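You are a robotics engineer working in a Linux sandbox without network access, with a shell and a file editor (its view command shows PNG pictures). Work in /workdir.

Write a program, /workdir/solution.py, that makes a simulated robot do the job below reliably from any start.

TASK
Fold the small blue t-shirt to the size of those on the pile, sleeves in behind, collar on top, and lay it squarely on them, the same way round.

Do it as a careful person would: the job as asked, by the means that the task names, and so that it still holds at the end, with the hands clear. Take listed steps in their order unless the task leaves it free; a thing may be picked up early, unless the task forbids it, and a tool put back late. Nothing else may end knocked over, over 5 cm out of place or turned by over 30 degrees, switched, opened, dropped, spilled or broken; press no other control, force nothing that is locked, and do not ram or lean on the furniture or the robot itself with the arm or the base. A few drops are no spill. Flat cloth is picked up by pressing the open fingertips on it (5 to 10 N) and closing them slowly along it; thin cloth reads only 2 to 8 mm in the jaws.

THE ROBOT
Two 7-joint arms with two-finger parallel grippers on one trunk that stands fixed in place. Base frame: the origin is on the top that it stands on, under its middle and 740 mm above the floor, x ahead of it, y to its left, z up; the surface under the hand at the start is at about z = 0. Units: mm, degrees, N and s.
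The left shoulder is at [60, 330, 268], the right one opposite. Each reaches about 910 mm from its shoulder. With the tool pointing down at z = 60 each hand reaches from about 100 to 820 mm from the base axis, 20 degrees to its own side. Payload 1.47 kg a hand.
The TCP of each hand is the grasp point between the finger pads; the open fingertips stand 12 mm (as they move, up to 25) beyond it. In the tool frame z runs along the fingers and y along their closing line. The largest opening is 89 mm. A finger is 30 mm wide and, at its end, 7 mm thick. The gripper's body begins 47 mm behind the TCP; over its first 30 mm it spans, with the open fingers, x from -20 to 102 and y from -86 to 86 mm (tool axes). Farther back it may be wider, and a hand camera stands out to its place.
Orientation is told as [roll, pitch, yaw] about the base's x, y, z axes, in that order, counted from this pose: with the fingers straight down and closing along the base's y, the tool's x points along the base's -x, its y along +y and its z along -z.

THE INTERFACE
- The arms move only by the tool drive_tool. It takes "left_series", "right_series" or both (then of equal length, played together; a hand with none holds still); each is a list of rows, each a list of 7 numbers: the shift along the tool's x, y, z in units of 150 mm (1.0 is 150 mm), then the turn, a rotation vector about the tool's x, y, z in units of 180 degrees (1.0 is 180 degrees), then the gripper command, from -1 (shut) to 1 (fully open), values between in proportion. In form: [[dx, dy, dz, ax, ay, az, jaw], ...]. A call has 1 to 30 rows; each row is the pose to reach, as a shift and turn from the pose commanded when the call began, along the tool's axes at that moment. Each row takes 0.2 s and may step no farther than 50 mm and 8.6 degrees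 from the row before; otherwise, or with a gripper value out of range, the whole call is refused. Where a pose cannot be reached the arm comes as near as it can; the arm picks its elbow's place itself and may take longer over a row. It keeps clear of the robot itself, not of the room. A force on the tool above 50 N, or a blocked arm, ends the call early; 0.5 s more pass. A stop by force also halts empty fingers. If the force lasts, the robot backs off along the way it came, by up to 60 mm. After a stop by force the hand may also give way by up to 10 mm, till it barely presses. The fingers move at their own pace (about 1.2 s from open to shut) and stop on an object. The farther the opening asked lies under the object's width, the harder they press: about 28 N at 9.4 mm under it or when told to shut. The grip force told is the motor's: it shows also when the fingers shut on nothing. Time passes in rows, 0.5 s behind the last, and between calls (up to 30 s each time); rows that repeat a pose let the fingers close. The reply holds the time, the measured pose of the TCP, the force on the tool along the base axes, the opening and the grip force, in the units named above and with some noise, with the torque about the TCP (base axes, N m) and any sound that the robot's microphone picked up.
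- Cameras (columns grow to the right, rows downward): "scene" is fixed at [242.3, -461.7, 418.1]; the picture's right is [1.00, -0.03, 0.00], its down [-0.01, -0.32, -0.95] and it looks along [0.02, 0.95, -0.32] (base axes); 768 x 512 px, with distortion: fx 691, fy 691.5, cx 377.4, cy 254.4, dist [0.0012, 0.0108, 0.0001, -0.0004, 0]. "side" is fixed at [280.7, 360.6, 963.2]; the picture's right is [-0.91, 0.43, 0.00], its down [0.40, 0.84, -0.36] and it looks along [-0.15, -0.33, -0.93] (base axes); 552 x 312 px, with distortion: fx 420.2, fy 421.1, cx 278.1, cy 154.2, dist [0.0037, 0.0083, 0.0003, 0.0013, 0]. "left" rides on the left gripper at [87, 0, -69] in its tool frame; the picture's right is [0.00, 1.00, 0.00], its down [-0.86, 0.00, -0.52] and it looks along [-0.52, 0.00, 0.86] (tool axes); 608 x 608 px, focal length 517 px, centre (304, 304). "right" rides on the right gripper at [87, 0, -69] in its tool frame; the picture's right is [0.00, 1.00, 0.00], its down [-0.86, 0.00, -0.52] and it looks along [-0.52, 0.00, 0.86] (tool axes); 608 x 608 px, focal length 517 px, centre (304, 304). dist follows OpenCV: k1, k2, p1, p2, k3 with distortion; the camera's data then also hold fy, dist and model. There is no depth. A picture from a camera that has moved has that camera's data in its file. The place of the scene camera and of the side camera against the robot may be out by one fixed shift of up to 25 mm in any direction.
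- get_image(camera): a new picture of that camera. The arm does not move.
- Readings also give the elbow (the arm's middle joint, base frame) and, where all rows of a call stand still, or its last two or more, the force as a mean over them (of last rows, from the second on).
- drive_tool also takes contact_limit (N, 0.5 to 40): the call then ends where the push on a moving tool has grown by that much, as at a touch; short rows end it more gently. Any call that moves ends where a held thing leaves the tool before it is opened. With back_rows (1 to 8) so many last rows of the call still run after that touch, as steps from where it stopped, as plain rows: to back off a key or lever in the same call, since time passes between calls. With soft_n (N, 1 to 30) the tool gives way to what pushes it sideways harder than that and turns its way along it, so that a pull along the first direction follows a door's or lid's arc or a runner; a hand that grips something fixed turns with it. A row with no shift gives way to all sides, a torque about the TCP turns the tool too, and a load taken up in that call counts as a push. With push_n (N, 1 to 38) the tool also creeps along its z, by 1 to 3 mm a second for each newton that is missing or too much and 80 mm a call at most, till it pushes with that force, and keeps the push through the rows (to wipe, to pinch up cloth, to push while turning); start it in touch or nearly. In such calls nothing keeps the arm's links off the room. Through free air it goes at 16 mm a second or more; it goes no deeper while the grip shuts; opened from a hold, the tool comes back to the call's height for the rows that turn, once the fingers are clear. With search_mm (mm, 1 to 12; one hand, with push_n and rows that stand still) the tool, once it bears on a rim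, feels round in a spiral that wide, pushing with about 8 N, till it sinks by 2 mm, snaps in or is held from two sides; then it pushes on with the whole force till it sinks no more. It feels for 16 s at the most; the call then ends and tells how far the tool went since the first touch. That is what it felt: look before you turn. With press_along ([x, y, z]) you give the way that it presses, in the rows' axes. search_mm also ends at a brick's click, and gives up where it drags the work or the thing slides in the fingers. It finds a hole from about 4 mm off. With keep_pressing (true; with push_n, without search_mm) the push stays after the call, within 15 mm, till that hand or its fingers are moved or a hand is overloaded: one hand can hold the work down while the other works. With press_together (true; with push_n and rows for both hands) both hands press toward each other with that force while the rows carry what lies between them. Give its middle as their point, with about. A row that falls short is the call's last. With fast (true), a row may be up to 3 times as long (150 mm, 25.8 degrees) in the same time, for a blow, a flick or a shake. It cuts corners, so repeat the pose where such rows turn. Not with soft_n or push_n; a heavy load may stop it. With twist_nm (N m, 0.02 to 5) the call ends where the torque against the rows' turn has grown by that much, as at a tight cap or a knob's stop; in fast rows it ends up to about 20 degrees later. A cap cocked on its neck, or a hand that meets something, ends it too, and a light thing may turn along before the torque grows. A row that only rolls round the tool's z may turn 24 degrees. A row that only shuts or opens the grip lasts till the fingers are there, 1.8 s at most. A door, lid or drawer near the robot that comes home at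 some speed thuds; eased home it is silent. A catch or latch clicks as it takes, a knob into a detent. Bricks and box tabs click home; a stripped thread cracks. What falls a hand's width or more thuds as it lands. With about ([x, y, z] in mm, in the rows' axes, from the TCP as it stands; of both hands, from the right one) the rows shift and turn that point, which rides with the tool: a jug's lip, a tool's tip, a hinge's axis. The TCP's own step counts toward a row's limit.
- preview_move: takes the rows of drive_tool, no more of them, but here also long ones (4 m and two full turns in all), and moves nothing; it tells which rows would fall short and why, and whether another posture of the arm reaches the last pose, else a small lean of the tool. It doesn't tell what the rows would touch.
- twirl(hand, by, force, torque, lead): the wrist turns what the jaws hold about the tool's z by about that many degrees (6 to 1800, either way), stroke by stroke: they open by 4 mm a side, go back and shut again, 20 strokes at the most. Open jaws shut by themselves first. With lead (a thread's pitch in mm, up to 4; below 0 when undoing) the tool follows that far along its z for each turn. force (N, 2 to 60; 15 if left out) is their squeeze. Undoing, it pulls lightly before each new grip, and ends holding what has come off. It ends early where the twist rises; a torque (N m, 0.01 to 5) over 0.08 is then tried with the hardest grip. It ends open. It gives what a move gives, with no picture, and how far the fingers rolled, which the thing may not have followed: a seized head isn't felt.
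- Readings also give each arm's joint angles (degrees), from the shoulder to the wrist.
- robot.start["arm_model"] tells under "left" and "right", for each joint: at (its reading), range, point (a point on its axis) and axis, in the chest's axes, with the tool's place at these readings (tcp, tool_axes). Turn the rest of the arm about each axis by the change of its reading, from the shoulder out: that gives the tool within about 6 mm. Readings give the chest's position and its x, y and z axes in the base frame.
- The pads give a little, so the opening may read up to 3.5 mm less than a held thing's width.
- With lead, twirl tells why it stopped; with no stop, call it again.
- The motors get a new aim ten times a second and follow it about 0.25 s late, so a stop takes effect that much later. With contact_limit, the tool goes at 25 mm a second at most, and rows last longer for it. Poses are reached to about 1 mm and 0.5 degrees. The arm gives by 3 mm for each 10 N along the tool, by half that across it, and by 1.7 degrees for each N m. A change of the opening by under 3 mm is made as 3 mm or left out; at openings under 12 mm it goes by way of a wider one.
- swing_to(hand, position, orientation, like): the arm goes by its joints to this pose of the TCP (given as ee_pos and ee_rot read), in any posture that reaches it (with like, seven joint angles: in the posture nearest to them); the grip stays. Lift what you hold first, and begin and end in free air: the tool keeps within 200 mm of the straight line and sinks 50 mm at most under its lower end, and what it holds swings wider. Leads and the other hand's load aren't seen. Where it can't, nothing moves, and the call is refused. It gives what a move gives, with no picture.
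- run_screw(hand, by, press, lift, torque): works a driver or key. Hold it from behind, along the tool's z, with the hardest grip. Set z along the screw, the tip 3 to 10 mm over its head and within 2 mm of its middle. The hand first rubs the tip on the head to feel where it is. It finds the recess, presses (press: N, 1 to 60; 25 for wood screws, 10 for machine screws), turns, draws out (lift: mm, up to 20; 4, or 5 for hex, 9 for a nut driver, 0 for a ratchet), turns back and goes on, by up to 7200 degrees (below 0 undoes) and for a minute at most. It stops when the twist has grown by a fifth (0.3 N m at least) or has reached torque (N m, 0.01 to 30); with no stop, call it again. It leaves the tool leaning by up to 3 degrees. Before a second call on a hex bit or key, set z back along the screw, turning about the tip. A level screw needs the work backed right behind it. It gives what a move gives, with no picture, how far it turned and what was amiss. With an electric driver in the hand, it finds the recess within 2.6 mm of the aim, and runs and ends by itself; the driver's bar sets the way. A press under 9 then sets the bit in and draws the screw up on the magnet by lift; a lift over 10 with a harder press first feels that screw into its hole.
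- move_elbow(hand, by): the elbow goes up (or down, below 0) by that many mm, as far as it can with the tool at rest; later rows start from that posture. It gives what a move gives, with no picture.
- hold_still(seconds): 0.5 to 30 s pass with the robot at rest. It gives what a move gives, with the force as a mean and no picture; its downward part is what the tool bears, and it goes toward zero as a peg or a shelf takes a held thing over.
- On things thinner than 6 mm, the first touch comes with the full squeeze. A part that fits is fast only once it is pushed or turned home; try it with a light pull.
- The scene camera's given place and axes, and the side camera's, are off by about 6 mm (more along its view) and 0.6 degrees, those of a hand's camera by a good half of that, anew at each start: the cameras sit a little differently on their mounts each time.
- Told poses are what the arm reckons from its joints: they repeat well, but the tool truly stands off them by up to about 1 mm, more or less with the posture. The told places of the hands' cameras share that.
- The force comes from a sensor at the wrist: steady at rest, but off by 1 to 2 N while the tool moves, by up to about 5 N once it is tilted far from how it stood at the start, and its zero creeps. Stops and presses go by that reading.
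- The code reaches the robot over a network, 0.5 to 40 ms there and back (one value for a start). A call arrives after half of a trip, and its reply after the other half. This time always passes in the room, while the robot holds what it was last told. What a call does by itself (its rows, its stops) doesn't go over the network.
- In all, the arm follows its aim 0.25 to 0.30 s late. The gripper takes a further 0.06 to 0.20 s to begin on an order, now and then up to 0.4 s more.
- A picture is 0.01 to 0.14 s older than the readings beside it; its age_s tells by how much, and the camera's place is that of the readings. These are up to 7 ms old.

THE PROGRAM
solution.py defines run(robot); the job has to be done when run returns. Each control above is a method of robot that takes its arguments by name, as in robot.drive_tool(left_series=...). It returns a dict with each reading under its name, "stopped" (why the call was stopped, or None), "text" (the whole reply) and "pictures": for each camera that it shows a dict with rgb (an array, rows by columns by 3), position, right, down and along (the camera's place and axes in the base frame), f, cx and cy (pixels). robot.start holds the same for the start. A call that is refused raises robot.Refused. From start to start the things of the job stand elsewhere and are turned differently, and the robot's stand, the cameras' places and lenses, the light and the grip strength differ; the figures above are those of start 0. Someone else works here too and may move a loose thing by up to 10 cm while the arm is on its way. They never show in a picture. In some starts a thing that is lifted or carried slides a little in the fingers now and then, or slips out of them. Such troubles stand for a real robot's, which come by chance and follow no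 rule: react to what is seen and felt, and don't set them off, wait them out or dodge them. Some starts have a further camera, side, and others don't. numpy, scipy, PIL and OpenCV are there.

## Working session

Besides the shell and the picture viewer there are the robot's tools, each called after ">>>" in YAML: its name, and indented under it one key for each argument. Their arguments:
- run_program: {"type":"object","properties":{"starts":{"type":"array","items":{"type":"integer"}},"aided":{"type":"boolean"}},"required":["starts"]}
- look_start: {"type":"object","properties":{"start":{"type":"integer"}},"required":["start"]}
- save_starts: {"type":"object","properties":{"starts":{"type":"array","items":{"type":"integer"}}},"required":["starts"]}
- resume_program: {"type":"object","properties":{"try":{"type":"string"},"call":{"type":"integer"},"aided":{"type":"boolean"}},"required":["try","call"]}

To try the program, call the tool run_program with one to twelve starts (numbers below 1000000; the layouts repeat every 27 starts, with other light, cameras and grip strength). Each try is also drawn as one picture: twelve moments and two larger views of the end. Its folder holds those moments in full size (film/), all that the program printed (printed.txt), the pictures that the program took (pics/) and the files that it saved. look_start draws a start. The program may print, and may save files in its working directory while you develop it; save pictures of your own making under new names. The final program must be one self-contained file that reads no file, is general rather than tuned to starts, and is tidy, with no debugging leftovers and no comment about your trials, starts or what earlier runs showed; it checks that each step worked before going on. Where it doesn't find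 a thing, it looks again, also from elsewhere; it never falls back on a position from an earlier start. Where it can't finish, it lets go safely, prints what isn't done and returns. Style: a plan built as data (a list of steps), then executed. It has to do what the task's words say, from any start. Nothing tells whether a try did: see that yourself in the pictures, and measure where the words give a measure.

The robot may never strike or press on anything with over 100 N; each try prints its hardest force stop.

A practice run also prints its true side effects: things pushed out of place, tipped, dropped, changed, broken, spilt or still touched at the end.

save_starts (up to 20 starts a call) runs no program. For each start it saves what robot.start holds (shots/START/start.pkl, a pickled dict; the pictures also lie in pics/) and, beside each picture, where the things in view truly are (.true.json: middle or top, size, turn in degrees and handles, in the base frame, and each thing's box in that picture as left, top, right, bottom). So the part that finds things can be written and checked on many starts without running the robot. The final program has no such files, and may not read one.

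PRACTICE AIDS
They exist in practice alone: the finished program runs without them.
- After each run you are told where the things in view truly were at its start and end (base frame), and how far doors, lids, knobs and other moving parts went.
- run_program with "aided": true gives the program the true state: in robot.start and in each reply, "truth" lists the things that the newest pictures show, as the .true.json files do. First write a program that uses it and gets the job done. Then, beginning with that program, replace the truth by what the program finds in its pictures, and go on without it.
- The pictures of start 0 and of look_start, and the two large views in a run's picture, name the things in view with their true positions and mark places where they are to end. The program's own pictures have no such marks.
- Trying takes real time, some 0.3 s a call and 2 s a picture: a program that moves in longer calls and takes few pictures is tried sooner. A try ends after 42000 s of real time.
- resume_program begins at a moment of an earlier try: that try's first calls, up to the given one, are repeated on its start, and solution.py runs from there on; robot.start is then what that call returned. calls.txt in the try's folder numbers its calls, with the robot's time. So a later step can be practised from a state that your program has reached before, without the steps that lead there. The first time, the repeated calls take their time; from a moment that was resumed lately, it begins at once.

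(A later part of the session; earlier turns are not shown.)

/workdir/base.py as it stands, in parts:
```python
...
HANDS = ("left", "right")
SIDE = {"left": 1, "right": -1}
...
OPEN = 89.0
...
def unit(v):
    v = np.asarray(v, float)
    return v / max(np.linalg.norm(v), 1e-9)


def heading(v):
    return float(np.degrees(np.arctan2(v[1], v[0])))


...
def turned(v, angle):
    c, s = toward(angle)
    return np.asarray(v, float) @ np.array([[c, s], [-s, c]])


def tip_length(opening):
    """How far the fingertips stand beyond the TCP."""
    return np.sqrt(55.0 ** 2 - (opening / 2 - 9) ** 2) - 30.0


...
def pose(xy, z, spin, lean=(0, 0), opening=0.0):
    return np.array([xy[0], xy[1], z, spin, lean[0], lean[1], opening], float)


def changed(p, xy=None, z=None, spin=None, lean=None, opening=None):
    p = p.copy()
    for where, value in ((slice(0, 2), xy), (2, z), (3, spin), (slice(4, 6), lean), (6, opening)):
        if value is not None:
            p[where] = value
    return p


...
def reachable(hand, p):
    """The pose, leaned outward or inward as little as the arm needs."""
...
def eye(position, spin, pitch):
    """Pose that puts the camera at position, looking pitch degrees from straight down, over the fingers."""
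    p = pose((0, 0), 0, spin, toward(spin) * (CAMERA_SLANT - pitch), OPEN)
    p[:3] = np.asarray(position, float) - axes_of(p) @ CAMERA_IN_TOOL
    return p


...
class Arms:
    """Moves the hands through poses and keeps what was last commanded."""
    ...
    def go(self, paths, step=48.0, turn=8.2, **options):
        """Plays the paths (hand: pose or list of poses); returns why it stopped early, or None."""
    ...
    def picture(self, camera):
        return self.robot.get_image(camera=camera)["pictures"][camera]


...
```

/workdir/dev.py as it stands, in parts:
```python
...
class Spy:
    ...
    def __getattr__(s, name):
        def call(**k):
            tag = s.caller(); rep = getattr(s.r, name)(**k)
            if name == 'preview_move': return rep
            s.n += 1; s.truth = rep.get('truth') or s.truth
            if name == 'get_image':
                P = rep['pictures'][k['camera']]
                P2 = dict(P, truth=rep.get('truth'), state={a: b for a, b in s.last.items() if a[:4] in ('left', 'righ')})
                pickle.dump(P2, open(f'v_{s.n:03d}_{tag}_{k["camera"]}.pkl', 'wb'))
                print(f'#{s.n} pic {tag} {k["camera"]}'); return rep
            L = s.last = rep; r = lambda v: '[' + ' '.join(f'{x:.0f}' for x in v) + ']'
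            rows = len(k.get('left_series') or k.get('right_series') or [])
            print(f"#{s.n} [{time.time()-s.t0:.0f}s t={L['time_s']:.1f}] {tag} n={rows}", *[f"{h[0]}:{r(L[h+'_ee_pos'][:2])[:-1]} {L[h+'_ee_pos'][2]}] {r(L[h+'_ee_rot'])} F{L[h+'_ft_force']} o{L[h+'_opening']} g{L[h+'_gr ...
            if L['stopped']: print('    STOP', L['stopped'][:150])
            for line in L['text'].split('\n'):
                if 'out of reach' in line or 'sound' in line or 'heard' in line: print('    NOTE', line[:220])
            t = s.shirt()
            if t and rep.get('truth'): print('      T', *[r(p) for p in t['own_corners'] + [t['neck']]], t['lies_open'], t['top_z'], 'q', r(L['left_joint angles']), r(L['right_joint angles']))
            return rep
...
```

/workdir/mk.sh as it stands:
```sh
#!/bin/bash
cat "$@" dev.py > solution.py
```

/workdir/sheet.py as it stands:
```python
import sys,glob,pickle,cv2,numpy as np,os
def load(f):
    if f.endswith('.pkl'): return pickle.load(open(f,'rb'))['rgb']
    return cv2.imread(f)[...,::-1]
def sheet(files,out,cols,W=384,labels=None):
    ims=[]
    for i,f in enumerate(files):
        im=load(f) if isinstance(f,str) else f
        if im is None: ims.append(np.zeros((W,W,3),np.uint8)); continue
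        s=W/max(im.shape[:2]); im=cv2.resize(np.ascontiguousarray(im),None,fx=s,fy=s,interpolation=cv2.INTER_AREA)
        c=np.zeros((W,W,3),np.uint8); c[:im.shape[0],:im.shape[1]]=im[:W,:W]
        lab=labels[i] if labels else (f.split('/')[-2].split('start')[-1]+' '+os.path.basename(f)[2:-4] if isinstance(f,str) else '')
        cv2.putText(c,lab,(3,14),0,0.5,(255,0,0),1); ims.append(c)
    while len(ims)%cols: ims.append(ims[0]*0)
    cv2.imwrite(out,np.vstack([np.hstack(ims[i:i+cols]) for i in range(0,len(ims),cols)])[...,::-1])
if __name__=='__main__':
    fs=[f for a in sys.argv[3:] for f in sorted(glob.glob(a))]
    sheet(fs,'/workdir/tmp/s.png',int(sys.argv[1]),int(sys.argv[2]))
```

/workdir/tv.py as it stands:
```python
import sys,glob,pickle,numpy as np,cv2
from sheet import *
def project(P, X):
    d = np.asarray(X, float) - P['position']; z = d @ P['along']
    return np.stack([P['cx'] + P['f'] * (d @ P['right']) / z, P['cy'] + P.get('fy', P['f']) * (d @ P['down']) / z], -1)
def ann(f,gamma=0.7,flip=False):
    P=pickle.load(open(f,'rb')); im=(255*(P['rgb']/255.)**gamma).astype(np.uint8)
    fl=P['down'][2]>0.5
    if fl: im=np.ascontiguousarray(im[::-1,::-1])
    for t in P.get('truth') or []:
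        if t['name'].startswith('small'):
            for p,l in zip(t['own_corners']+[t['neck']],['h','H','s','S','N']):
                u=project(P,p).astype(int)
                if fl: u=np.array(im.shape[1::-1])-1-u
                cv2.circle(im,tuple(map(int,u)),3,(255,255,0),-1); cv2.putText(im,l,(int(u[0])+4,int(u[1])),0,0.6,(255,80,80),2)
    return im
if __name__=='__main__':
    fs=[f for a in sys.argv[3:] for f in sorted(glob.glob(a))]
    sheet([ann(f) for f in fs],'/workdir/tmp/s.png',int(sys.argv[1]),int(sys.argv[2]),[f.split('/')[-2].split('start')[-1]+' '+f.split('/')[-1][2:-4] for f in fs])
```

```bash
cd /workdir; ls runs/007_start24; fs=""; for s in 24 12 18 21 22 3 14 26 19 8 17 6; do fs="$fs $(ls runs/007_start$s/v_*look_left.pkl | tail -1)"; done; python tv.py 4 480 $fs
```

```text
calls.txt
film
film.png
log.txt
pics
printed.txt
solution.py
v_003_run_left.pkl
v_007_run_scene.pkl
v_011_stretch_lay_scene.pkl
v_015_look_left.pkl
```

View /workdir/tmp/s.png

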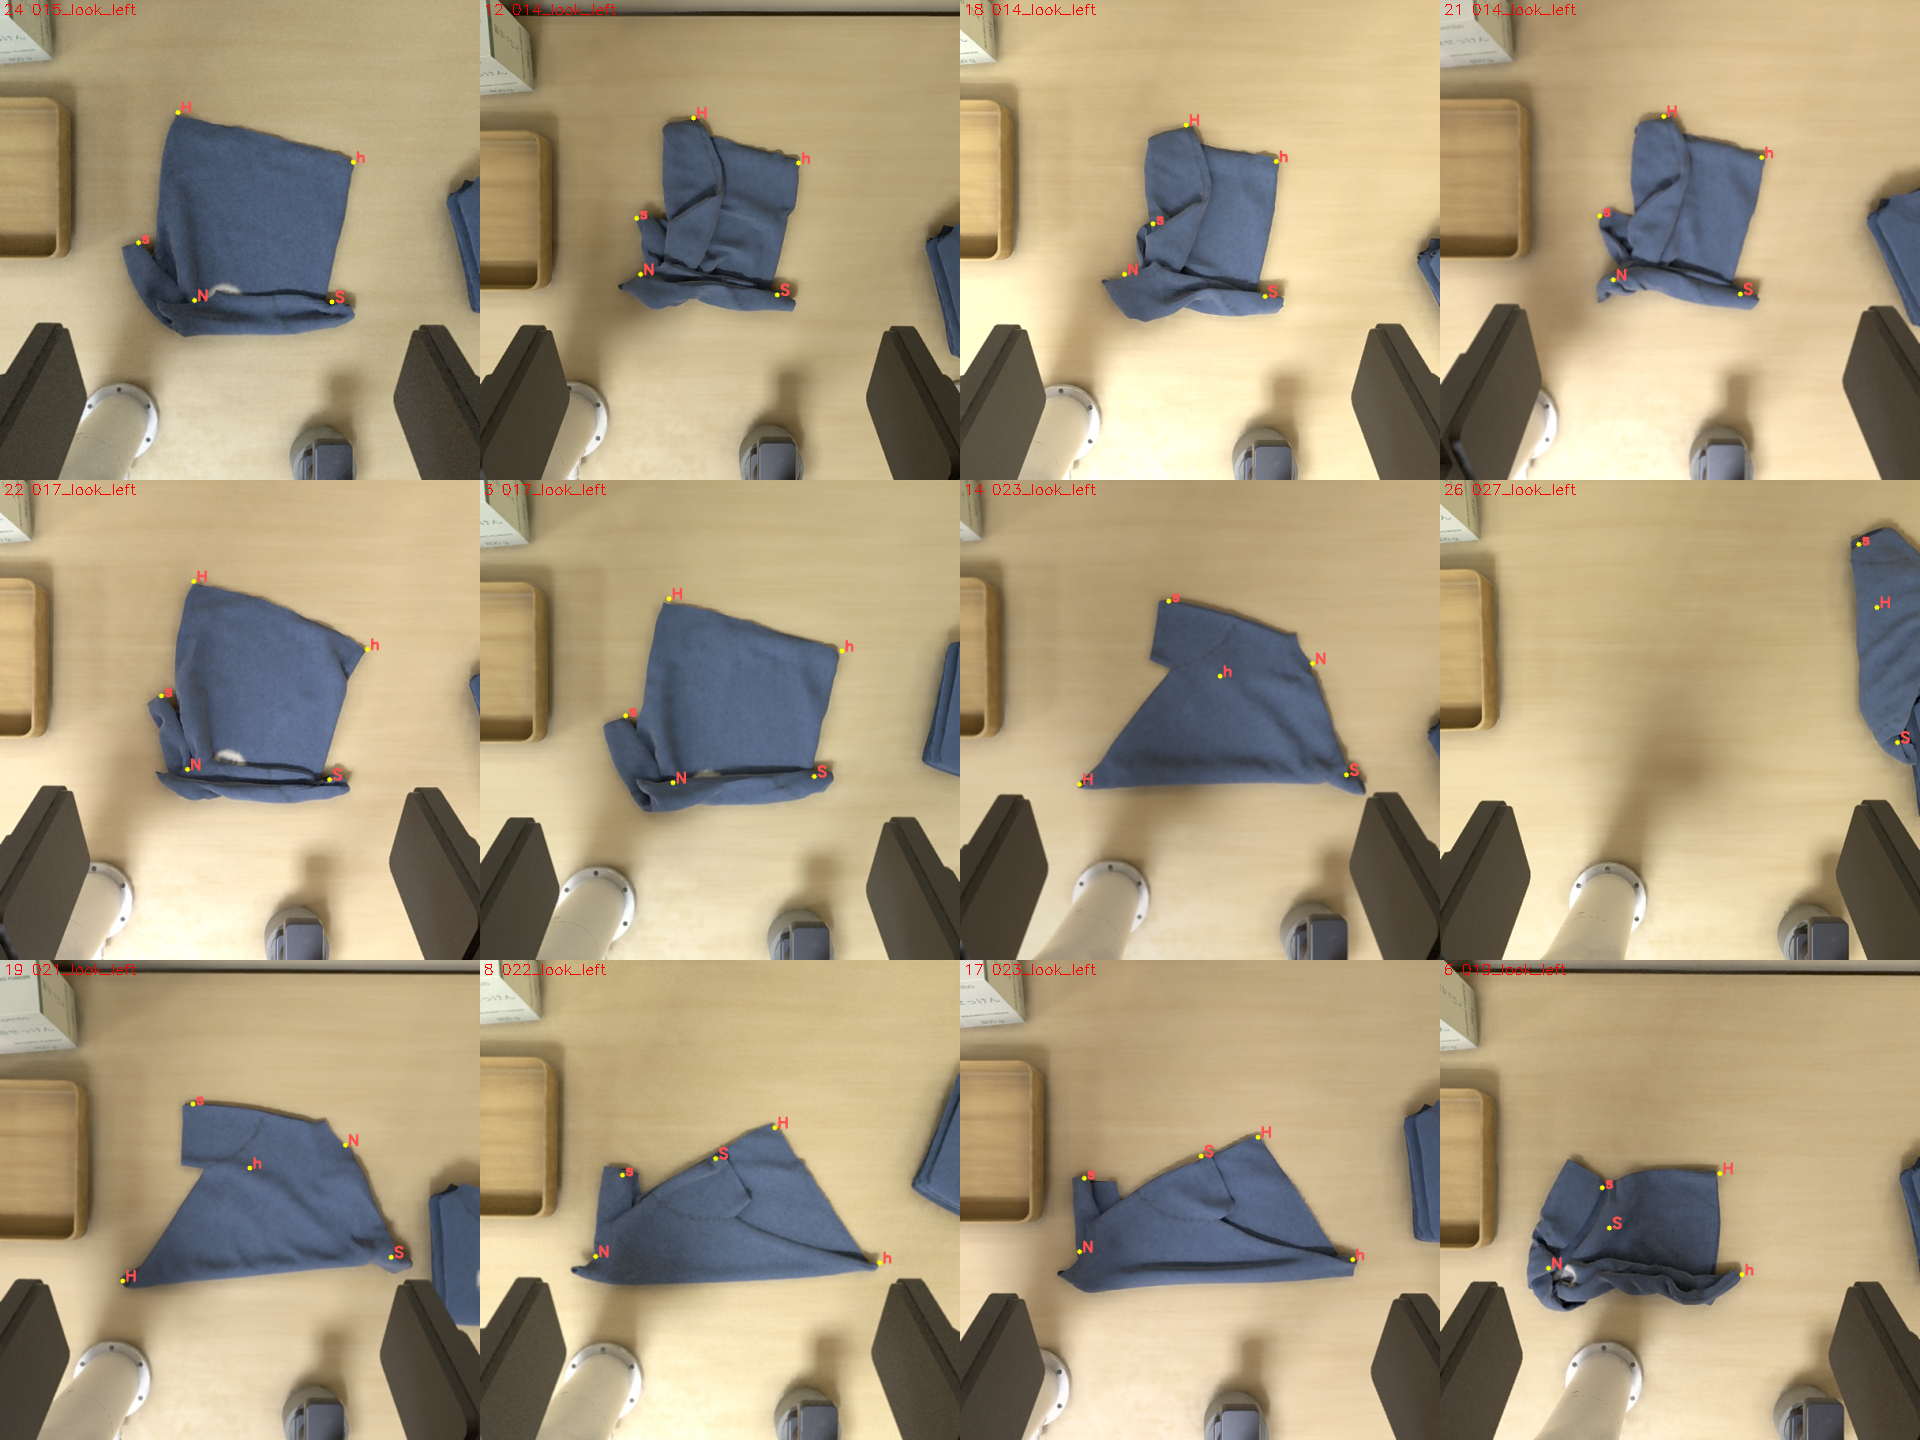

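```bash
cd /workdir; for s in 24 12 21 26; do echo == $s; grep -v '^      T\|^\[(' runs/007_start$s/log.txt | cut -c1-230; done
```

```text
== 24
STRATEGY A 0
#1 [6s t=1.7] run n=5 l:[380 250 330.3] [-0 0 90] F[0.3, 0.2, 0.6] o88.8 g0.1 r:[380 -250 330.2] [-0 -0 -90] F[0.7, -0.2, 0.2] o88.8 g0.0
#2 [13s t=3.7] run n=7 l:[256 50 376.2] [-0 31 -180] F[-0.3, 0.1, 0.0] o88.8 g0.0 r:[330 -400 329.8] [-0 0 150] F[0.3, 0.1, 0.1] o88.8 g0.0
#3 pic run left
#4 [47s t=6.7] pinch n=11 l:[312 170 36.2] [0 0 -73] F[0.2, 0.0, 0.3] o50.0 g0.1 r:[383 -43 36.3] [0 -0 114] F[0.2, -0.2, 0.1] o50.0 g0.1
#5 [446s t=11.7] pinch n=9 l:[314 170 26.2] [0 -0 -73] F[0.8, 0.3, 5.3] o4.4 g17.3 r:[384 -43 27.1] [0 -0 113] F[-1.0, -0.2, 6.1] o6.4 g17.6
#6 [679s t=14.4] run n=11 l:[401 226 469.3] [-0 -10 -90] F[0.4, 0.1, -0.3] o4.4 g17.2 r:[399 1 469.7] [-0 -10 90] F[0.2, 0.1, -0.1] o6.4 g17.0
#7 pic run scene
#8 [866s t=16.8] stretch_lay n=5 l:[621 226 478.6] [8 -12 -91] F[-0.2, -0.1, -0.2] o4.4 g17.2 r:[618 2 480.3] [-19 -20 94] F[-0.1, 0.1, -0.3] o6.4 g17.1
TENSION 0.1 225.36644310446803
#9 [970s t=18.4] stretch_lay n=1 l:[621 247 477.7] [8 -12 -91] F[-0.1, -0.3, -0.1] o4.4 g17.0 r:[619 -20 480.0] [-19 -20 94] F[-0.2, 0.5, 0.0] o6.4 g17.2
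TENSION 0.4 269.36644310446803
#10 [1026s t=19.2] stretch_lay n=1 l:[621 259 477.9] [8 -12 -91] F[0.0, -2.8, -0.3] o4.4 g17.2 r:[618 -31 478.7] [-19 -20 94] F[-0.1, 2.8, -0.2] o6.4 g17.1
TENSION 2.8 293.3664431044681
#11 pic stretch_lay scene
#12 [1256s t=22.8] stretch_lay n=15 l:[259 258 36.4] [-6 2 -90] F[0.8, -2.9, 0.4] o4.4 g17.6 r:[260 -29 36.8] [-0 -0 90] F[0.0, 2.7, 0.5] o6.4 g16.9
#13 [1298s t=24.3] stretch_lay n=5 l:[259 288 130.5] [-6 2 -90] F[0.1, 0.0, 0.4] o88.4 g0.0 r:[259 -60 129.9] [-0 -0 90] F[0.1, 0.0, 0.4] o88.8 g0.1
#14 [1315s t=26.4] look n=6 l:[322 134 575.6] [0 31 180] F[-0.1, 0.2, 0.0] o88.4 g0.1 r:[329 -400 329.9] [0 0 150] F[0.2, -0.1, 0.2] o88.8 g0.0
#15 pic look left
== 12
STRATEGY A 1
#1 [6s t=1.6] run n=5 l:[380 250 330.2] [0 0 90] F[-0.1, 0.0, 0.3] o88.8 g0.1 r:[381 -250 329.1] [-0 0 -90] F[0.3, 0.1, -0.2] o88.8 g0.0
#2 [14s t=4.2] run n=6 l:[244 -3 376.0] [0 31 180] F[-0.6, 0.2, 0.0] o88.8 g0.0 r:[330 -400 329.8] [-0 -0 150] F[0.1, 0.5, -0.1] o88.8 g0.1
#3 pic run left
#4 [69s t=7.9] pinch n=11 l:[264 107 36.5] [0 0 128] F[0.0, 0.1, 0.1] o50.1 g0.1 r:[396 -70 36.4] [0 -0 131] F[0.0, 0.4, 0.1] o50.1 g0.2
#5 [152s t=9.2] pinch n=4 l:[264 106 27.8] [0 0 128] F[-0.3, -0.1, 0.2] o50.1 g0.0 r:[396 -70 26.4] [0 -0 131] F[0.6, 0.0, 0.3] o50.1 g0.1
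#6 [1513s t=31.0] pinch n=7 l:[264 106 29.0] [0 0 128] F[0.2, 0.0, 0.5] o3.9 g27.9 r:[396 -70 27.8] [0 0 131] F[-0.3, 0.3, 0.4] o7.5 g5.7
#7 [1642s t=35.8] run n=21 l:[399 171 470.3] [0 -10 -90] F[-0.4, -4.6, -0.3] o3.9 g27.4 r:[398 -47 470.2] [-0 -10 90] F[0.6, 4.5, -0.5] o7.5 g4.4
#8 pic run scene
#9 [1680s t=37.2] stretch_lay n=4 l:[573 171 480.6] [3 -11 -91] F[-0.5, -3.9, 0.0] o3.9 g27.8 r:[572 -47 481.0] [-8 -14 91] F[0.9, 4.4, -0.3] o7.5 g5.4
TENSION 4.0 222.00688952882018
#10 pic stretch_lay scene
#11 [1759s t=40.4] stretch_lay n=13 l:[262 169 37.8] [0 0 -90] F[-0.2, -3.5, 0.9] o3.9 g27.7 r:[262 -43 36.9] [-0 -0 90] F[1.1, 4.2, 0.7] o7.2 g5.2
#12 [1780s t=41.9] stretch_lay n=5 l:[259 201 130.2] [0 -0 -90] F[-0.2, 0.1, 0.3] o88.5 g0.4 r:[260 -75 129.7] [-0 -0 90] F[0.3, 0.4, -0.1] o88.8 g0.1
#13 [1789s t=43.7] look n=6 l:[321 82 575.8] [0 31 180] F[-0.4, 0.3, -0.2] o88.5 g0.0 r:[328 -400 329.5] [-0 -0 150] F[0.7, -0.2, -0.2] o88.8 g0.0
#14 pic look left
== 21
STRATEGY A 0
#1 [3s t=1.6] run n=5 l:[380 250 329.4] [-0 -0 90] F[0.1, 0.1, 0.0] o88.8 g0.1 r:[380 -250 330.0] [-0 0 90] F[-0.1, -0.2, -0.1] o88.8 g0.0
#2 [11s t=4.1] run n=5 l:[232 -39 376.5] [-0 31 180] F[1.1, -0.7, 0.3] o88.8 g0.0 r:[330 -400 330.0] [0 -0 150] F[0.0, 0.0, 0.2] o88.8 g0.1
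#3 pic run left
#4 [58s t=7.6] pinch n=10 l:[260 70 36.4] [-0 0 120] F[-0.1, 0.1, 0.1] o50.4 g0.1 r:[384 -116 36.7] [0 0 130] F[-0.1, -0.4, 0.1] o50.4 g0.0
#5 [377s t=11.3] pinch n=9 l:[261 68 26.8] [-0 1 120] F[0.9, 1.3, 6.5] o4.8 g17.6 r:[385 -117 27.2] [0 -0 129] F[-0.4, -0.2, 5.4] o5.6 g20.2
#6 [802s t=16.3] run n=22 l:[404 150 469.2] [-1 -10 -90] F[-0.7, -2.9, 0.2] o4.8 g17.5 r:[397 -69 470.3] [-0 -10 90] F[0.4, 3.4, -0.2] o5.6 g20.3
#7 pic run scene
#8 [989s t=18.5] run n=8 l:[403 150 469.3] [-1 -10 -90] F[-0.7, -3.2, 0.1] o4.8 g17.8 r:[397 -69 470.3] [-0 -10 90] F[0.7, 3.8, -0.6] o5.6 g19.9
#9 [1121s t=20.0] stretch_lay n=5 l:[624 148 477.0] [11 -13 -92] F[-0.4, -2.7, 0.8] o4.8 g17.4 r:[616 -67 481.6] [-14 -16 92] F[0.7, 2.2, -0.1] o5.2 g19.8
TENSION 2.1 223.84727679011553
#10 pic stretch_lay scene
#11 [1331s t=23.4] stretch_lay n=14 l:[261 150 37.7] [-0 0 -90] F[-0.1, -2.8, 2.3] o4.8 g17.4 r:[260 -68 36.8] [-0 0 90] F[1.0, 3.3, 0.1] o5.2 g19.8
#12 [1385s t=25.0] stretch_lay n=5 l:[260 181 130.1] [-0 0 -90] F[-0.1, 0.0, 0.1] o88.8 g0.4 r:[258 -98 129.4] [-0 -0 90] F[-0.1, -0.2, 0.0] o88.8 g0.1
#13 [1414s t=27.5] look n=6 l:[325 59 574.5] [-0 31 180] F[0.8, -0.8, 0.5] o88.4 g0.0 r:[329 -398 330.4] [0 0 150] F[0.0, -0.5, 0.2] o88.8 g0.1
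#14 pic look left
== 26
STRATEGY B 1
#1 [5s t=1.8] run n=5 l:[380 250 329.3] [-0 -0 -90] F[0.2, 0.1, 0.2] o88.9 g0.0 r:[380 -250 329.8] [-0 -0 -90] F[0.0, 0.0, 0.2] o88.9 g0.0
#2 [13s t=3.8] run n=7 l:[275 76 375.3] [-0 31 180] F[0.4, 0.7, 0.0] o88.9 g0.0 r:[329 -400 330.5] [0 -0 150] F[0.0, 0.0, 0.1] o88.9 g0.0
#3 pic run left
#4 [22s t=6.4] run n=6 l:[447 306 379.5] [0 -59 -97] F[-3.2, -0.5, -0.5] o88.9 g0.1
#5 [71s t=10.3] pinch n=12 r:[389 -26 36.7] [-0 0 109] F[0.0, 0.0, 0.0] o50.0 g0.0
#6 [132s t=11.6] pinch n=4 r:[388 -26 27.0] [-0 0 109] F[0.1, -0.2, 1.2] o50.0 g0.1
#7 [422s t=15.0] pinch n=7 r:[388 -26 28.8] [0 0 109] F[-0.2, -0.1, 1.5] o6.3 g21.1
#8 [741s t=19.6] run n=16 l:[444 188 379.2] [0 -59 -99] F[-3.3, -0.5, -0.8] o88.9 g0.1 r:[402 -89 739.3] [0 -58 90] F[-0.3, -0.4, -0.5] o6.3 g20.7
#9 pic grab_low left
TIP1 [323.7 -77.4 352. ]
#10 [840s t=21.2] grab_low n=5 l:[344 72 395.6] [-0 -59 -70] F[-2.9, 0.1, -0.7] o88.9 g0.0
#11 pic grab_low left
TIP2 [348.1 -10.9 352. ]
#12 [1297s t=29.6] grab_low n=13 l:[348 -12 354.9] [-1 -82 -90] F[-3.8, 0.0, -1.1] o1.8 g0.1
#13 pic grab_low left
LEN 395.56819767482847
#14 [1404s t=32.9] stretch_lay n=11 l:[620 395 479.7] [12 -8 -91] F[-0.5, -0.2, -0.2] o0.0 g22.8 r:[621 -10 479.2] [-16 -19 93] F[0.0, -0.4, -0.9] o6.3 g20.9
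TENSION 0.24999999999999997 405.5681976748285
#15 [1437s t=33.8] stretch_lay n=1 l:[619 418 479.7] [12 -8 -91] F[0.0, 0.3, -0.3] o0.0 g23.0 r:[621 -32 479.0] [-16 -19 93] F[0.0, -0.4, -0.3] o6.3 g21.3
TENSION 0.0 449.5681976748285
#16 [1466s t=34.8] stretch_lay n=1 l:[620 440 479.7] [12 -8 -91] F[-0.1, 0.1, -0.1] o0.0 g22.1 r:[621 -55 479.4] [-16 -19 92] F[0.3, -0.5, -0.2] o6.3 g21.1
TENSION 0.04999999999999999 493.5681976748285
#17 [1505s t=36.3] stretch_lay n=1 l:[620 461 480.2] [12 -8 -91] F[-0.1, 0.0, 0.0] o0.0 g23.0 r:[622 -76 478.7] [-16 -19 92] F[0.1, -0.2, -0.4] o6.3 g21.1
TENSION 0.24999999999999997 537.5681976748285
#18 [1522s t=37.0] stretch_lay n=1 l:[619 484 479.9] [12 -8 -91] F[0.0, 0.7, -0.1] o0.0 g23.2 r:[622 -99 479.1] [-16 -19 92] F[-0.3, -0.4, -0.2] o6.3 g21.0
TENSION -0.20000000000000007 581.5681976748285
#19 [1541s t=37.9] stretch_lay n=1 l:[620 506 480.0] [12 -8 -91] F[0.1, 0.3, -0.5] o0.0 g22.7 r:[621 -121 479.1] [-16 -19 92] F[0.1, -0.3, -0.4] o6.3 g20.7
TENSION 0.04999999999999999 625.5681976748285
#20 [1581s t=39.7] stretch_lay n=1 l:[619 511 479.0] [12 -8 -91] F[-0.3, 0.1, 0.0] o0.0 g22.8 r:[621 -142 479.4] [-16 -19 92] F[0.1, -0.3, -0.5] o6.3 g21.6
    NOTE left hand out of reach, approached as far as the arm can: row 1 (row 1: the arm is stretched; short by 17.0 mm and 0.0 degrees)
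TENSION 0.14999999999999997 653.2859663224157
#21 [1597s t=40.4] stretch_lay n=1 l:[618 517 478.7] [12 -8 -91] F[-0.1, -0.4, 0.1] o0.0 g23.0 r:[620 -164 478.6] [-16 -19 92] F[0.0, -0.4, -0.4] o6.3 g20.8
    NOTE left hand out of reach, approached as far as the arm can: row 1 (row 1: the arm is stretched; short by 15.0 mm and 0.0 degrees)
TENSION 0.35 681.2879885398742
#22 [1634s t=42.0] stretch_lay n=1 l:[616 529 476.9] [13 -8 -91] F[-0.3, 0.0, 0.0] o0.0 g22.7 r:[621 -177 478.5] [-16 -19 92] F[0.0, -0.4, -0.5] o6.3 g20.5
#23 pic stretch_lay scene
#24 [1719s t=45.6] stretch_lay n=15 l:[314 526 72.9] [0 -0 -90] F[1.0, 0.1, 1.0] o0.0 g22.6 r:[326 -166 88.7] [-2 -1 90] F[-2.0, 0.6, 4.3] o6.3 g20.9
    STOP stopped in row 15 (right hand): the force on the tool passed its limit at 55 N (the readings are from after the stop); the commanded pose is now the m
#25 [1738s t=46.5] stretch_lay n=6 l:[314 526 65.5] [0 -0 -90] F[-1.3, -0.6, 1.5] o39.9 g0.1 r:[329 -165 85.9] [-3 -1 90] F[0.7, -0.4, 1.1] o40.2 g0.1
    STOP stopped in row 2 (right hand): the force on the tool passed its limit at 52 N (the readings are from after the stop); the commanded pose is now the me
#26 [1761s t=49.2] look n=7 l:[322 212 575.1] [-0 31 180] F[0.3, 0.9, 0.1] o88.9 g0.1 r:[330 -399 329.9] [-0 -0 150] F[-0.2, 0.1, 0.0] o88.5 g0.1
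#27 pic look left
```

```bash
cd /workdir; fs=""; for s in 24 12 18 21 22 3; do fs="$fs $(ls runs/007_start$s/v_*scene.pkl)"; done; python tv.py 4 480 $fs
```

```text
(no output)
```

View /workdir/tmp/s.png

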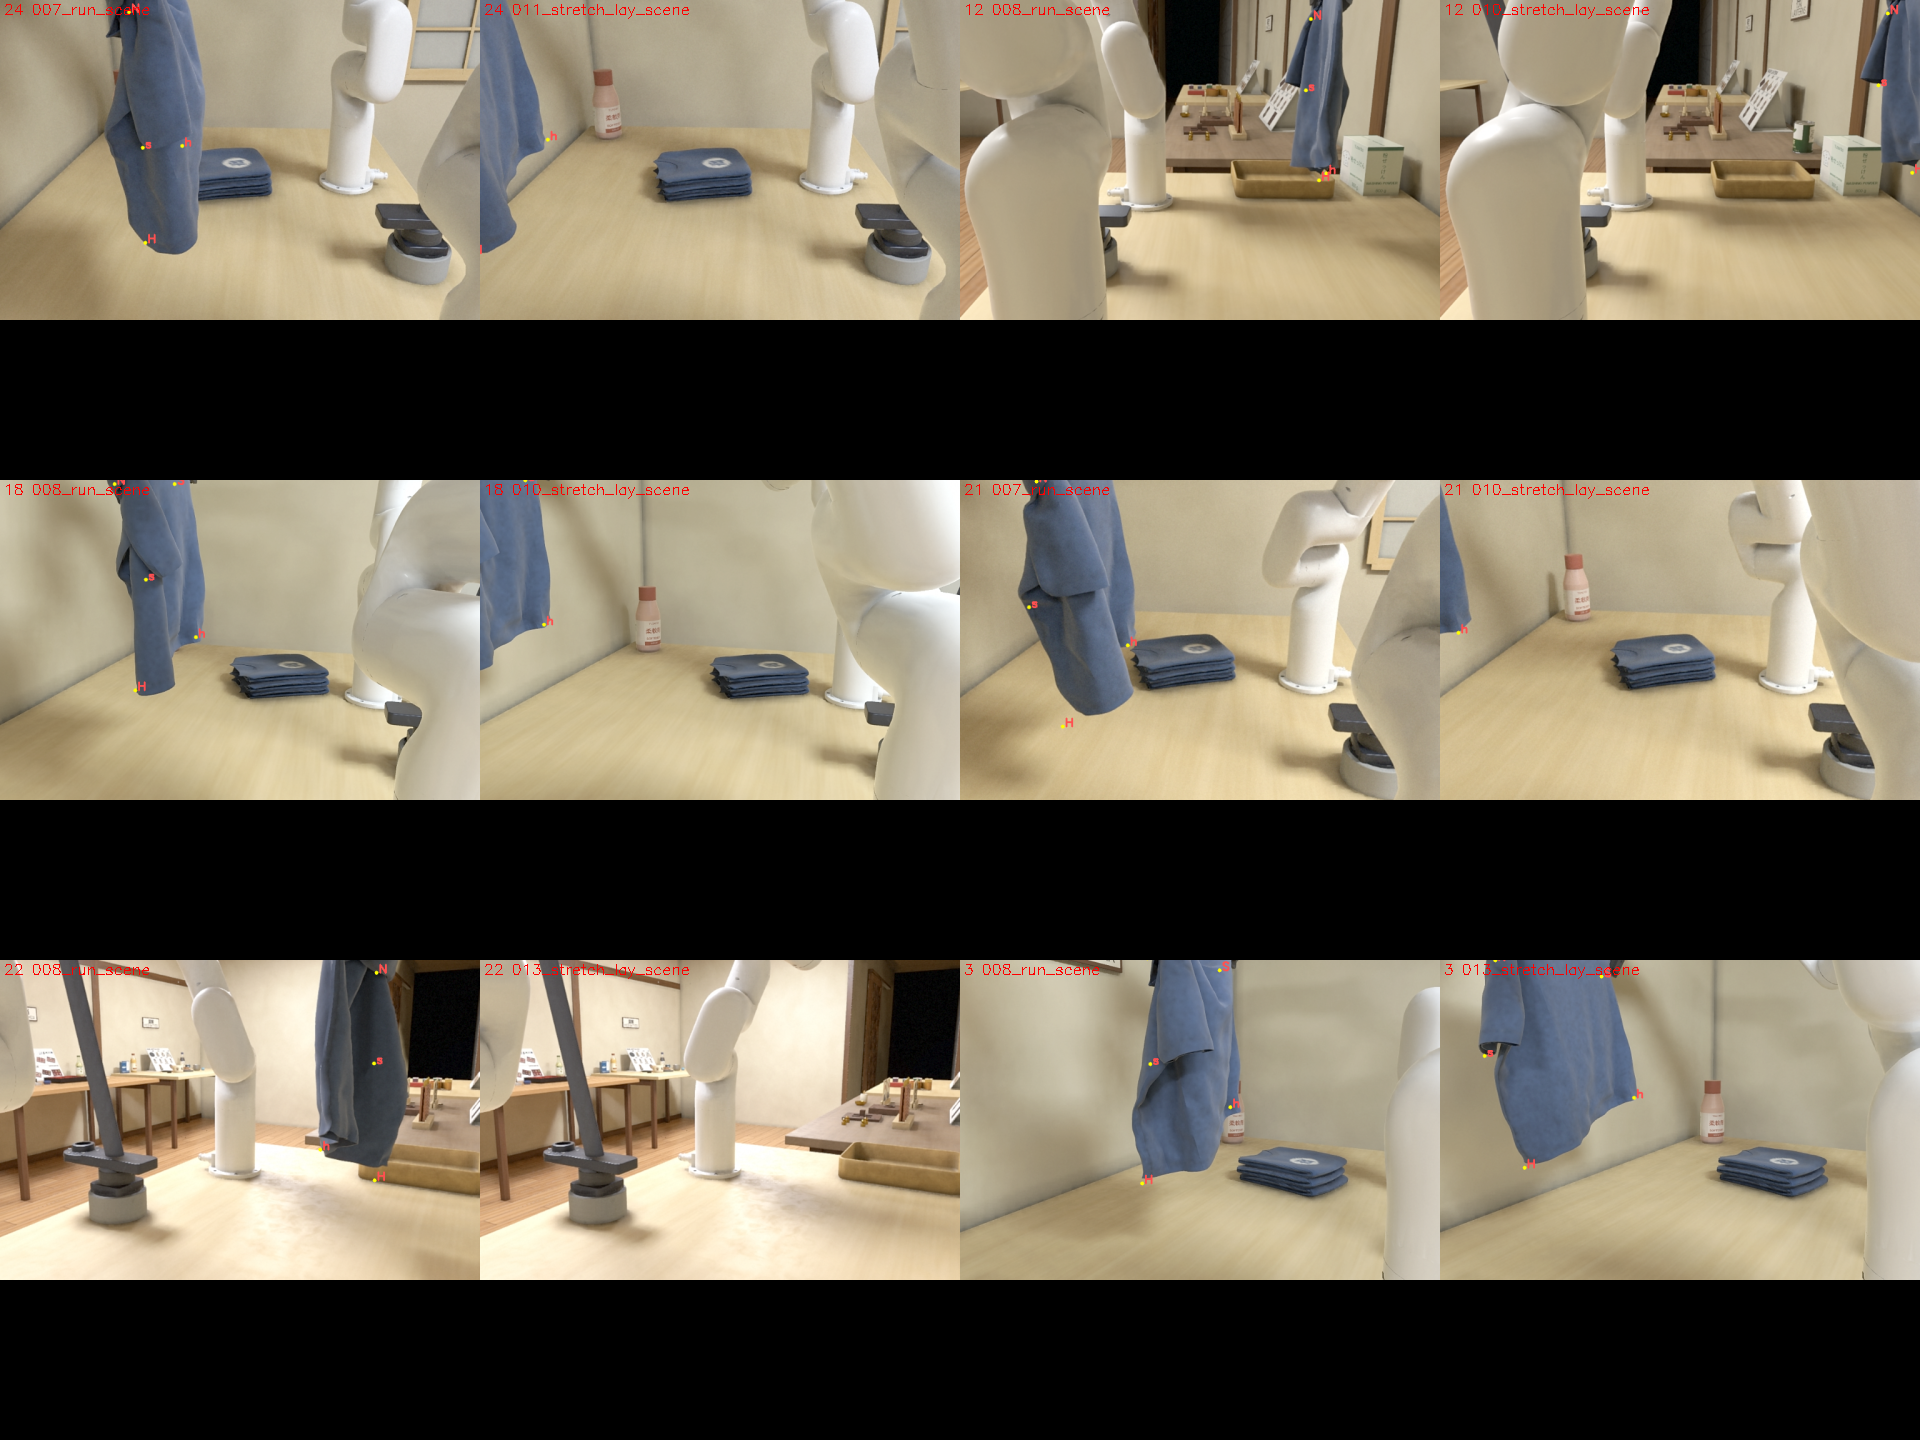

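```bash
cd /workdir; for s in 24 21 14 8  12 22 26 17 18 3 19 6; do echo == $s $(grep STRAT runs/007_start$s/log.txt); grep ' pinch \| grab_low n' runs/007_start$s/log.txt | cut -c1-200; done; sed -n 1,12p runs/007_start12/calls.txt | cut -c1-200
```

```text
== 24 STRATEGY A 0
#4 [47s t=6.7] pinch n=11 l:[312 170 36.2] [0 0 -73] F[0.2, 0.0, 0.3] o50.0 g0.1 r:[383 -43 36.3] [0 -0 114] F[0.2, -0.2, 0.1] o50.0 g0.1
#5 [446s t=11.7] pinch n=9 l:[314 170 26.2] [0 -0 -73] F[0.8, 0.3, 5.3] o4.4 g17.3 r:[384 -43 27.1] [0 -0 113] F[-1.0, -0.2, 6.1] o6.4 g17.6
== 21 STRATEGY A 0
#4 [58s t=7.6] pinch n=10 l:[260 70 36.4] [-0 0 120] F[-0.1, 0.1, 0.1] o50.4 g0.1 r:[384 -116 36.7] [0 0 130] F[-0.1, -0.4, 0.1] o50.4 g0.0
#5 [377s t=11.3] pinch n=9 l:[261 68 26.8] [-0 1 120] F[0.9, 1.3, 6.5] o4.8 g17.6 r:[385 -117 27.2] [0 -0 129] F[-0.4, -0.2, 5.4] o5.6 g20.2
== 14 STRATEGY B 0
#5 [88s t=9.9] pinch n=13 r:[366 76 36.8] [0 0 113] F[-0.3, -0.1, -0.3] o50.3 g0.1
#6 [665s t=18.0] pinch n=9 r:[366 78 28.2] [0 -0 113] F[-0.9, -0.7, 6.1] o5.9 g15.0
#9 [1077s t=24.3] grab_low n=5 l:[344 72 392.0] [0 -59 -71] F[-2.8, -1.4, 1.6] o88.9 g0.0
#11 [1408s t=32.7] grab_low n=13 l:[322 -40 352.2] [0 -82 -90] F[-3.3, -2.0, 2.1] o2.3 g11.6
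== 8 STRATEGY C 0
#5 [51s t=7.8] pinch n=9 l:[275 186 36.7] [-0 0 -65] F[0.2, 0.0, 0.3] o49.7 g0.1
#6 [322s t=12.2] pinch n=9 l:[277 184 26.5] [-0 -0 -65] F[0.3, -0.4, 3.1] o4.3 g27.8
#9 [639s t=17.6] grab_low n=5 r:[344 -72 463.2] [0 -59 71] F[0.0, 0.5, -0.4] o88.8 g0.2
#11 [1110s t=26.0] grab_low n=13 r:[432 14 407.5] [1 -82 89] F[0.1, 0.3, -0.1] o3.2 g3.4
== 12 STRATEGY A 1
#4 [69s t=7.9] pinch n=11 l:[264 107 36.5] [0 0 128] F[0.0, 0.1, 0.1] o50.1 g0.1 r:[396 -70 36.4] [0 -0 131] F[0.0, 0.4, 0.1] o50.1 g0.2
#5 [152s t=9.2] pinch n=4 l:[264 106 27.8] [0 0 128] F[-0.3, -0.1, 0.2] o50.1 g0.0 r:[396 -70 26.4] [0 -0 131] F[0.6, 0.0, 0.3] o50.1 g0.1
#6 [1513s t=31.0] pinch n=7 l:[264 106 29.0] [0 0 128] F[0.2, 0.0, 0.5] o3.9 g27.9 r:[396 -70 27.8] [0 0 131] F[-0.3, 0.3, 0.4] o7.5 g5.7
== 22 STRATEGY A 1
#4 [55s t=6.9] pinch n=12 l:[295 185 36.6] [0 0 -65] F[-0.1, -0.3, 0.4] o50.0 g0.0 r:[404 -9 36.0] [0 0 129] F[0.1, -0.2, 0.4] o50.0 g0.0
#5 [141s t=8.2] pinch n=4 l:[295 185 28.8] [0 0 -65] F[0.1, -0.4, 0.5] o50.0 g0.0 r:[404 -9 27.2] [0 0 129] F[0.2, 0.0, 0.9] o50.0 g0.1
#6 [1110s t=21.2] pinch n=7 l:[295 185 31.2] [0 0 -65] F[0.1, -0.4, 0.5] o4.4 g20.0 r:[404 -9 28.7] [0 -0 129] F[0.1, 0.3, 1.0] o6.1 g22.4
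== 26 STRATEGY B 1
#5 [71s t=10.3] pinch n=12 r:[389 -26 36.7] [-0 0 109] F[0.0, 0.0, 0.0] o50.0 g0.0
#6 [132s t=11.6] pinch n=4 r:[388 -26 27.0] [-0 0 109] F[0.1, -0.2, 1.2] o50.0 g0.1
#7 [422s t=15.0] pinch n=7 r:[388 -26 28.8] [0 0 109] F[-0.2, -0.1, 1.5] o6.3 g21.1
#10 [840s t=21.2] grab_low n=5 l:[344 72 395.6] [-0 -59 -70] F[-2.9, 0.1, -0.7] o88.9 g0.0
#12 [1297s t=29.6] grab_low n=13 l:[348 -12 354.9] [-1 -82 -90] F[-3.8, 0.0, -1.1] o1.8 g0.1
== 17 STRATEGY C 1
#5 [75s t=9.8] pinch n=9 l:[379 40 36.7] [0 0 -77] F[0.1, 0.0, -0.1] o49.9 g0.0
#6 [121s t=11.2] pinch n=4 l:[379 40 26.4] [0 0 -77] F[0.0, 0.2, -0.1] o49.9 g0.1
#7 [1030s t=28.3] pinch n=7 l:[379 40 28.7] [0 0 -77] F[0.2, 0.1, 0.0] o4.0 g20.5
#10 [1305s t=34.7] grab_low n=5 r:[344 -71 456.0] [-0 -59 71] F[-0.7, -0.6, -0.1] o88.8 g0.0
#12 [1437s t=39.4] grab_low n=13 r:[407 32 408.1] [-0 -82 90] F[-0.7, -0.3, 0.2] o2.4 g20.9
== 18 STRATEGY A 2
#4 [30s t=6.4] pinch n=11 l:[244 95 36.6] [0 -0 140] F[0.1, -0.3, 0.3] o49.5 g0.2 r:[421 -42 36.3] [0 -0 148] F[0.2, -0.3, -0.3] o50.3 g0.0
#5 [71s t=7.3] pinch n=2 l:[244 94 25.1] [-0 -0 140] F[-0.6, 0.1, 3.2] o49.5 g1.0 r:[422 -42 25.5] [-0 -0 148] F[0.2, 0.0, 2.3] o50.3 g0.3
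#6 [450s t=11.3] pinch n=6 l:[244 94 27.4] [-0 0 140] F[1.2, -0.8, 3.2] o3.9 g23.1 r:[422 -42 27.6] [0 0 148] F[-0.3, 0.2, 2.8] o6.6 g15.7
== 3 STRATEGY A 2
#4 [38s t=6.3] pinch n=10 l:[339 128 36.7] [0 0 -78] F[-0.3, 0.2, 0.1] o49.5 g0.1 r:[388 -92 36.5] [0 -0 110] F[-0.1, -0.2, -0.1] o50.1 g0.1
#5 [89s t=7.3] pinch n=2 l:[339 128 25.0] [0 0 -79] F[-0.4, 0.1, 0.3] o49.5 g0.1 r:[388 -93 24.9] [0 -0 110] F[-0.4, -0.1, 2.5] o50.1 g0.1
#6 [631s t=13.9] pinch n=6 l:[339 128 26.7] [0 0 -78] F[0.3, -0.1, 1.1] o4.5 g8.4 r:[388 -92 26.9] [0 0 110] F[0.3, 0.7, 1.3] o6.9 g13.2
== 19 STRATEGY B 2
#5 [61s t=9.5] pinch n=11 r:[426 -83 37.1] [-0 -0 119] F[-0.2, 0.0, 0.1] o49.9 g0.1
#6 [105s t=10.5] pinch n=2 r:[426 -83 25.7] [-0 -0 119] F[0.0, 0.1, 3.4] o49.9 g0.0
#7 [402s t=13.8] pinch n=6 r:[427 -83 27.4] [-0 -0 118] F[-0.6, 0.1, 2.8] o5.1 g27.4
#10 [846s t=20.0] grab_low n=5 l:[344 72 383.0] [0 -59 -71] F[0.2, -0.5, -0.1] o89.0 g0.0
#12 [1164s t=24.7] grab_low n=13 l:[317 -48 343.0] [0 -82 -90] F[0.4, -0.4, -0.3] o1.6 g28.0
== 6 STRATEGY C 2
#5 [70s t=9.2] pinch n=9 l:[251 170 37.2] [-0 0 126] F[0.0, 0.0, 0.5] o49.6 g0.0
#6 [118s t=10.1] pinch n=2 l:[251 170 25.0] [-0 0 126] F[-0.1, 0.0, 2.2] o49.6 g0.3
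#7 [389s t=13.7] pinch n=6 l:[250 171 27.0] [-0 0 126] F[0.6, -0.1, 1.2] o4.0 g27.3
#10 [793s t=20.2] grab_low n=5 r:[344 -71 351.8] [-0 -59 71] F[0.2, 0.2, -0.2] o88.7 g0.0
#12 [1146s t=25.7] grab_low n=13 r:[384 177 306.8] [-1 -82 91] F[0.1, 0.0, 0.1] o1.5 g27.6
1 1.6 s drive_tool
2 4.2 s drive_tool
3 4.2 s get_image
4 7.9 s drive_tool
5 9.2 s drive_tool
6 31.0 s drive_tool
7 35.8 s drive_tool
8 35.8 s get_image
9 37.2 s drive_tool
10 37.2 s get_image
11 40.4 s drive_tool
12 41.9 s drive_tool
```

```bash
cd /workdir; cat > ex.py <<'E'


def shirt(A):
    t = A.robot.shirt(); return [np.array(p[:2]) for p in t['own_corners']] + [np.array(t['neck'][:2])]
def pinch(A, goals, width=50, force=6):
    A.go({h: [changed(p, z=110, opening=width), changed(p, z=tip_length(width) + 12, opening=width)] for h, p in goals.items()}, turn=24, fast=True)
    A.go({h: [A.at[h]] * 4 + [changed(A.at[h], opening=0)] for h in goals}, push_n=force)
def look(A, xy):
    A.go({'left': eye([xy[0], xy[1], 680], 0, 0), 'right': pose((330, -330), 330, -30, opening=OPEN)}, turn=20, step=90, fast=True)
    return A.picture('left')
def let_go(A, hands, w=36):
    A.go({h: [changed(A.at[h], opening=w), changed(A.at[h], z=A.at[h][2] + 40, opening=w), changed(A.at[h], z=130, opening=w)] for h in hands})
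E
cat > e5.py <<'E'
def run(robot):
    A = Arms(robot); h_, H_, s_, S_, N_ = shirt(A)
    a, b = (H_, h_) if H_[1] > h_[1] else (h_, H_)
    u = unit(a - b); v = turned(u, 90); v = v if v @ (N_ - a) > 0 else -v
    G = {'left': pose(a - 20 * u + 12 * v, 30, heading(u)), 'right': pose(b + 20 * u + 12 * v, 30, heading(u) - 180)}
    pinch(A, G)
    L = np.linalg.norm(a - b) - 40; L = 278; Y = 60; x0 = 660; x1 = 230
    P = lambda h, x, z: reachable(h, pose((x, Y + SIDE[h] * L / 2), z, 90 * SIDE[h]))
    A.go({h: [P(h, 480, 250), P(h, 500, 500)] for h in HANDS})
    A.picture('scene')
    A.go({h: [P(h, x0, 490), P(h, x0 - 20, 440), P(h, (x0 + x1) / 2, 200), P(h, x1, 36)] for h in HANDS})
    let_go(A, HANDS)
    look(A, (400, Y))
E
./mk.sh base.py top.py ex.py e5.py
```

```text
(no output)
```

>>> resume_program:
  try: "007_start24"
  call: 15
  aided: true

```text
start 24: the program ran to its end; ended at 44 s after 8 calls; force stops 0; side effects: none; picture: runs/008_start24/film.png
truly, at the start (base frame, mm): small blue t-shirt middle [325.0, 50.0, 26.0], its own corners (two of the hem, then the upper outer ends) [[342.0, 40.0, 1.0], [318.0, 103.0, 1.0], [303.0, 142.0, 5.0], [378.0, -34.0, 1.0]], the middle of its top edge [344.0, 163.0, 1.0], 24% lying open; folded blue t-shirt middle [363.0, -308.0, 52.0], turned -77.0 degrees; folded blue t-shirt middle [368.0, -299.0, 31.0], turned -76.0 degrees; folded blue t-shirt middle [364.0, -305.0, 10.0], turned -79.0 degrees; clothes basket middle [454.0, 510.0, 25.0], turned -90.0 degrees; washing powder box middle [699.0, 520.0, 65.0], turned -85.0 degrees
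truly, at the end (base frame, mm): small blue t-shirt middle [411.0, 67.0, 5.0], its own corners (two of the hem, then the upper outer ends) [[195.0, -84.0, 22.0], [223.0, 200.0, 20.0], [520.0, 270.0, 1.0], [499.0, -113.0, 1.0]], the middle of its top edge [611.0, 77.0, 2.0], 90% lying open; folded blue t-shirt middle [363.0, -308.0, 52.0], turned -77.0 degrees; folded blue t-shirt middle [368.0, -299.0, 31.0], turned -76.0 degrees; folded blue t-shirt middle [364.0, -305.0, 10.0], turned -79.0 degrees
```

```bash
cd /workdir; cut -c1-220 runs/008_start24/log.txt; python tv.py 2 760 'runs/008_start24/v_*.pkl'
```

```text
#1 [12s t=29.6] pinch n=13 l:[549 221 35.4] [0 0 -106] F[-0.4, 0.1, 0.1] o49.6 g0.1 r:[480 -32 35.7] [0 -0 74] F[0.6, 0.4, 0.7] o50.4 g0.1
      T [484 -55 2] [566 236 5] [353 297 22] [255 -16 18] [258 208 19] 0.69 46.0 q [11 23 1 122 -1 35 88] [39 25 -4 118 3 37 139]
#2 [80s t=32.9] pinch n=5 l:[551 221 27.3] [0 0 -106] F[-1.5, 0.4, 5.7] o4.0 g17.1 r:[481 -32 26.8] [-0 0 74] F[-0.3, -0.2, 5.1] o4.0 g27.9
      T [477 -53 9] [556 235 4] [359 316 19] [272 -21 18] [274 206 18] 0.68 44.0 q [11 24 1 121 -1 34 88] [39 26 -4 118 2 35 140]
#3 [140s t=35.7] run n=11 l:[500 200 498.5] [-0 -0 -90] F[-0.2, -0.8, 0.1] o3.6 g28.6 r:[500 -80 496.5] [-5 -3 90] F[0.4, 1.1, -0.5] o4.0 g27.8
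      T [503 -101 478] [501 215 475] [503 245 141] [510 -122 154] [519 73 80] 0.13 494.0 q [14 8 3 62 -0 111 106] [32 12 -4 58 1 105 119]
#4 pic run scene
#5 [293s t=40.1] run n=19 l:[228 200 36.0] [-5 4 -90] F[0.3, -0.6, 0.4] o3.6 g27.7 r:[228 -80 35.2] [0 0 90] F[0.5, 0.9, 0.2] o4.0 g27.6
      T [230 -101 17] [227 216 14] [520 270 1] [498 -113 1] [611 77 2] 0.82 32.0 q [26 -23 16 175 11 34 120] [43 -7 14 163 4 24 143]
#6 [332s t=42.1] let_go n=4 l:[229 200 129.9] [-5 4 -90] F[0.3, -0.2, 0.3] o35.6 g0.0 r:[229 -80 128.6] [0 -0 90] F[0.3, 0.2, 0.0] o36.0 g0.0
      T [217 -96 15] [225 202 19] [520 270 1] [499 -113 1] [611 77 2] 0.87 31.0 q [27 -44 11 168 9 61 120] [47 -25 9 159 5 46 142]
#7 [346s t=44.0] look n=6 l:[362 61 575.4] [0 31 180] F[-0.8, 0.0, -0.4] o88.8 g0.0 r:[329 -331 328.1] [0 -0 150] F[0.2, 0.0, -0.3] o88.8 g0.1
      T [195 -84 22] [223 200 20] [520 270 1] [499 -113 1] [611 77 2] 0.9 31.0 q [42 -18 10 86 -21 92 48] [47 -50 -29 134 -22 92 56]
#8 pic look left
```

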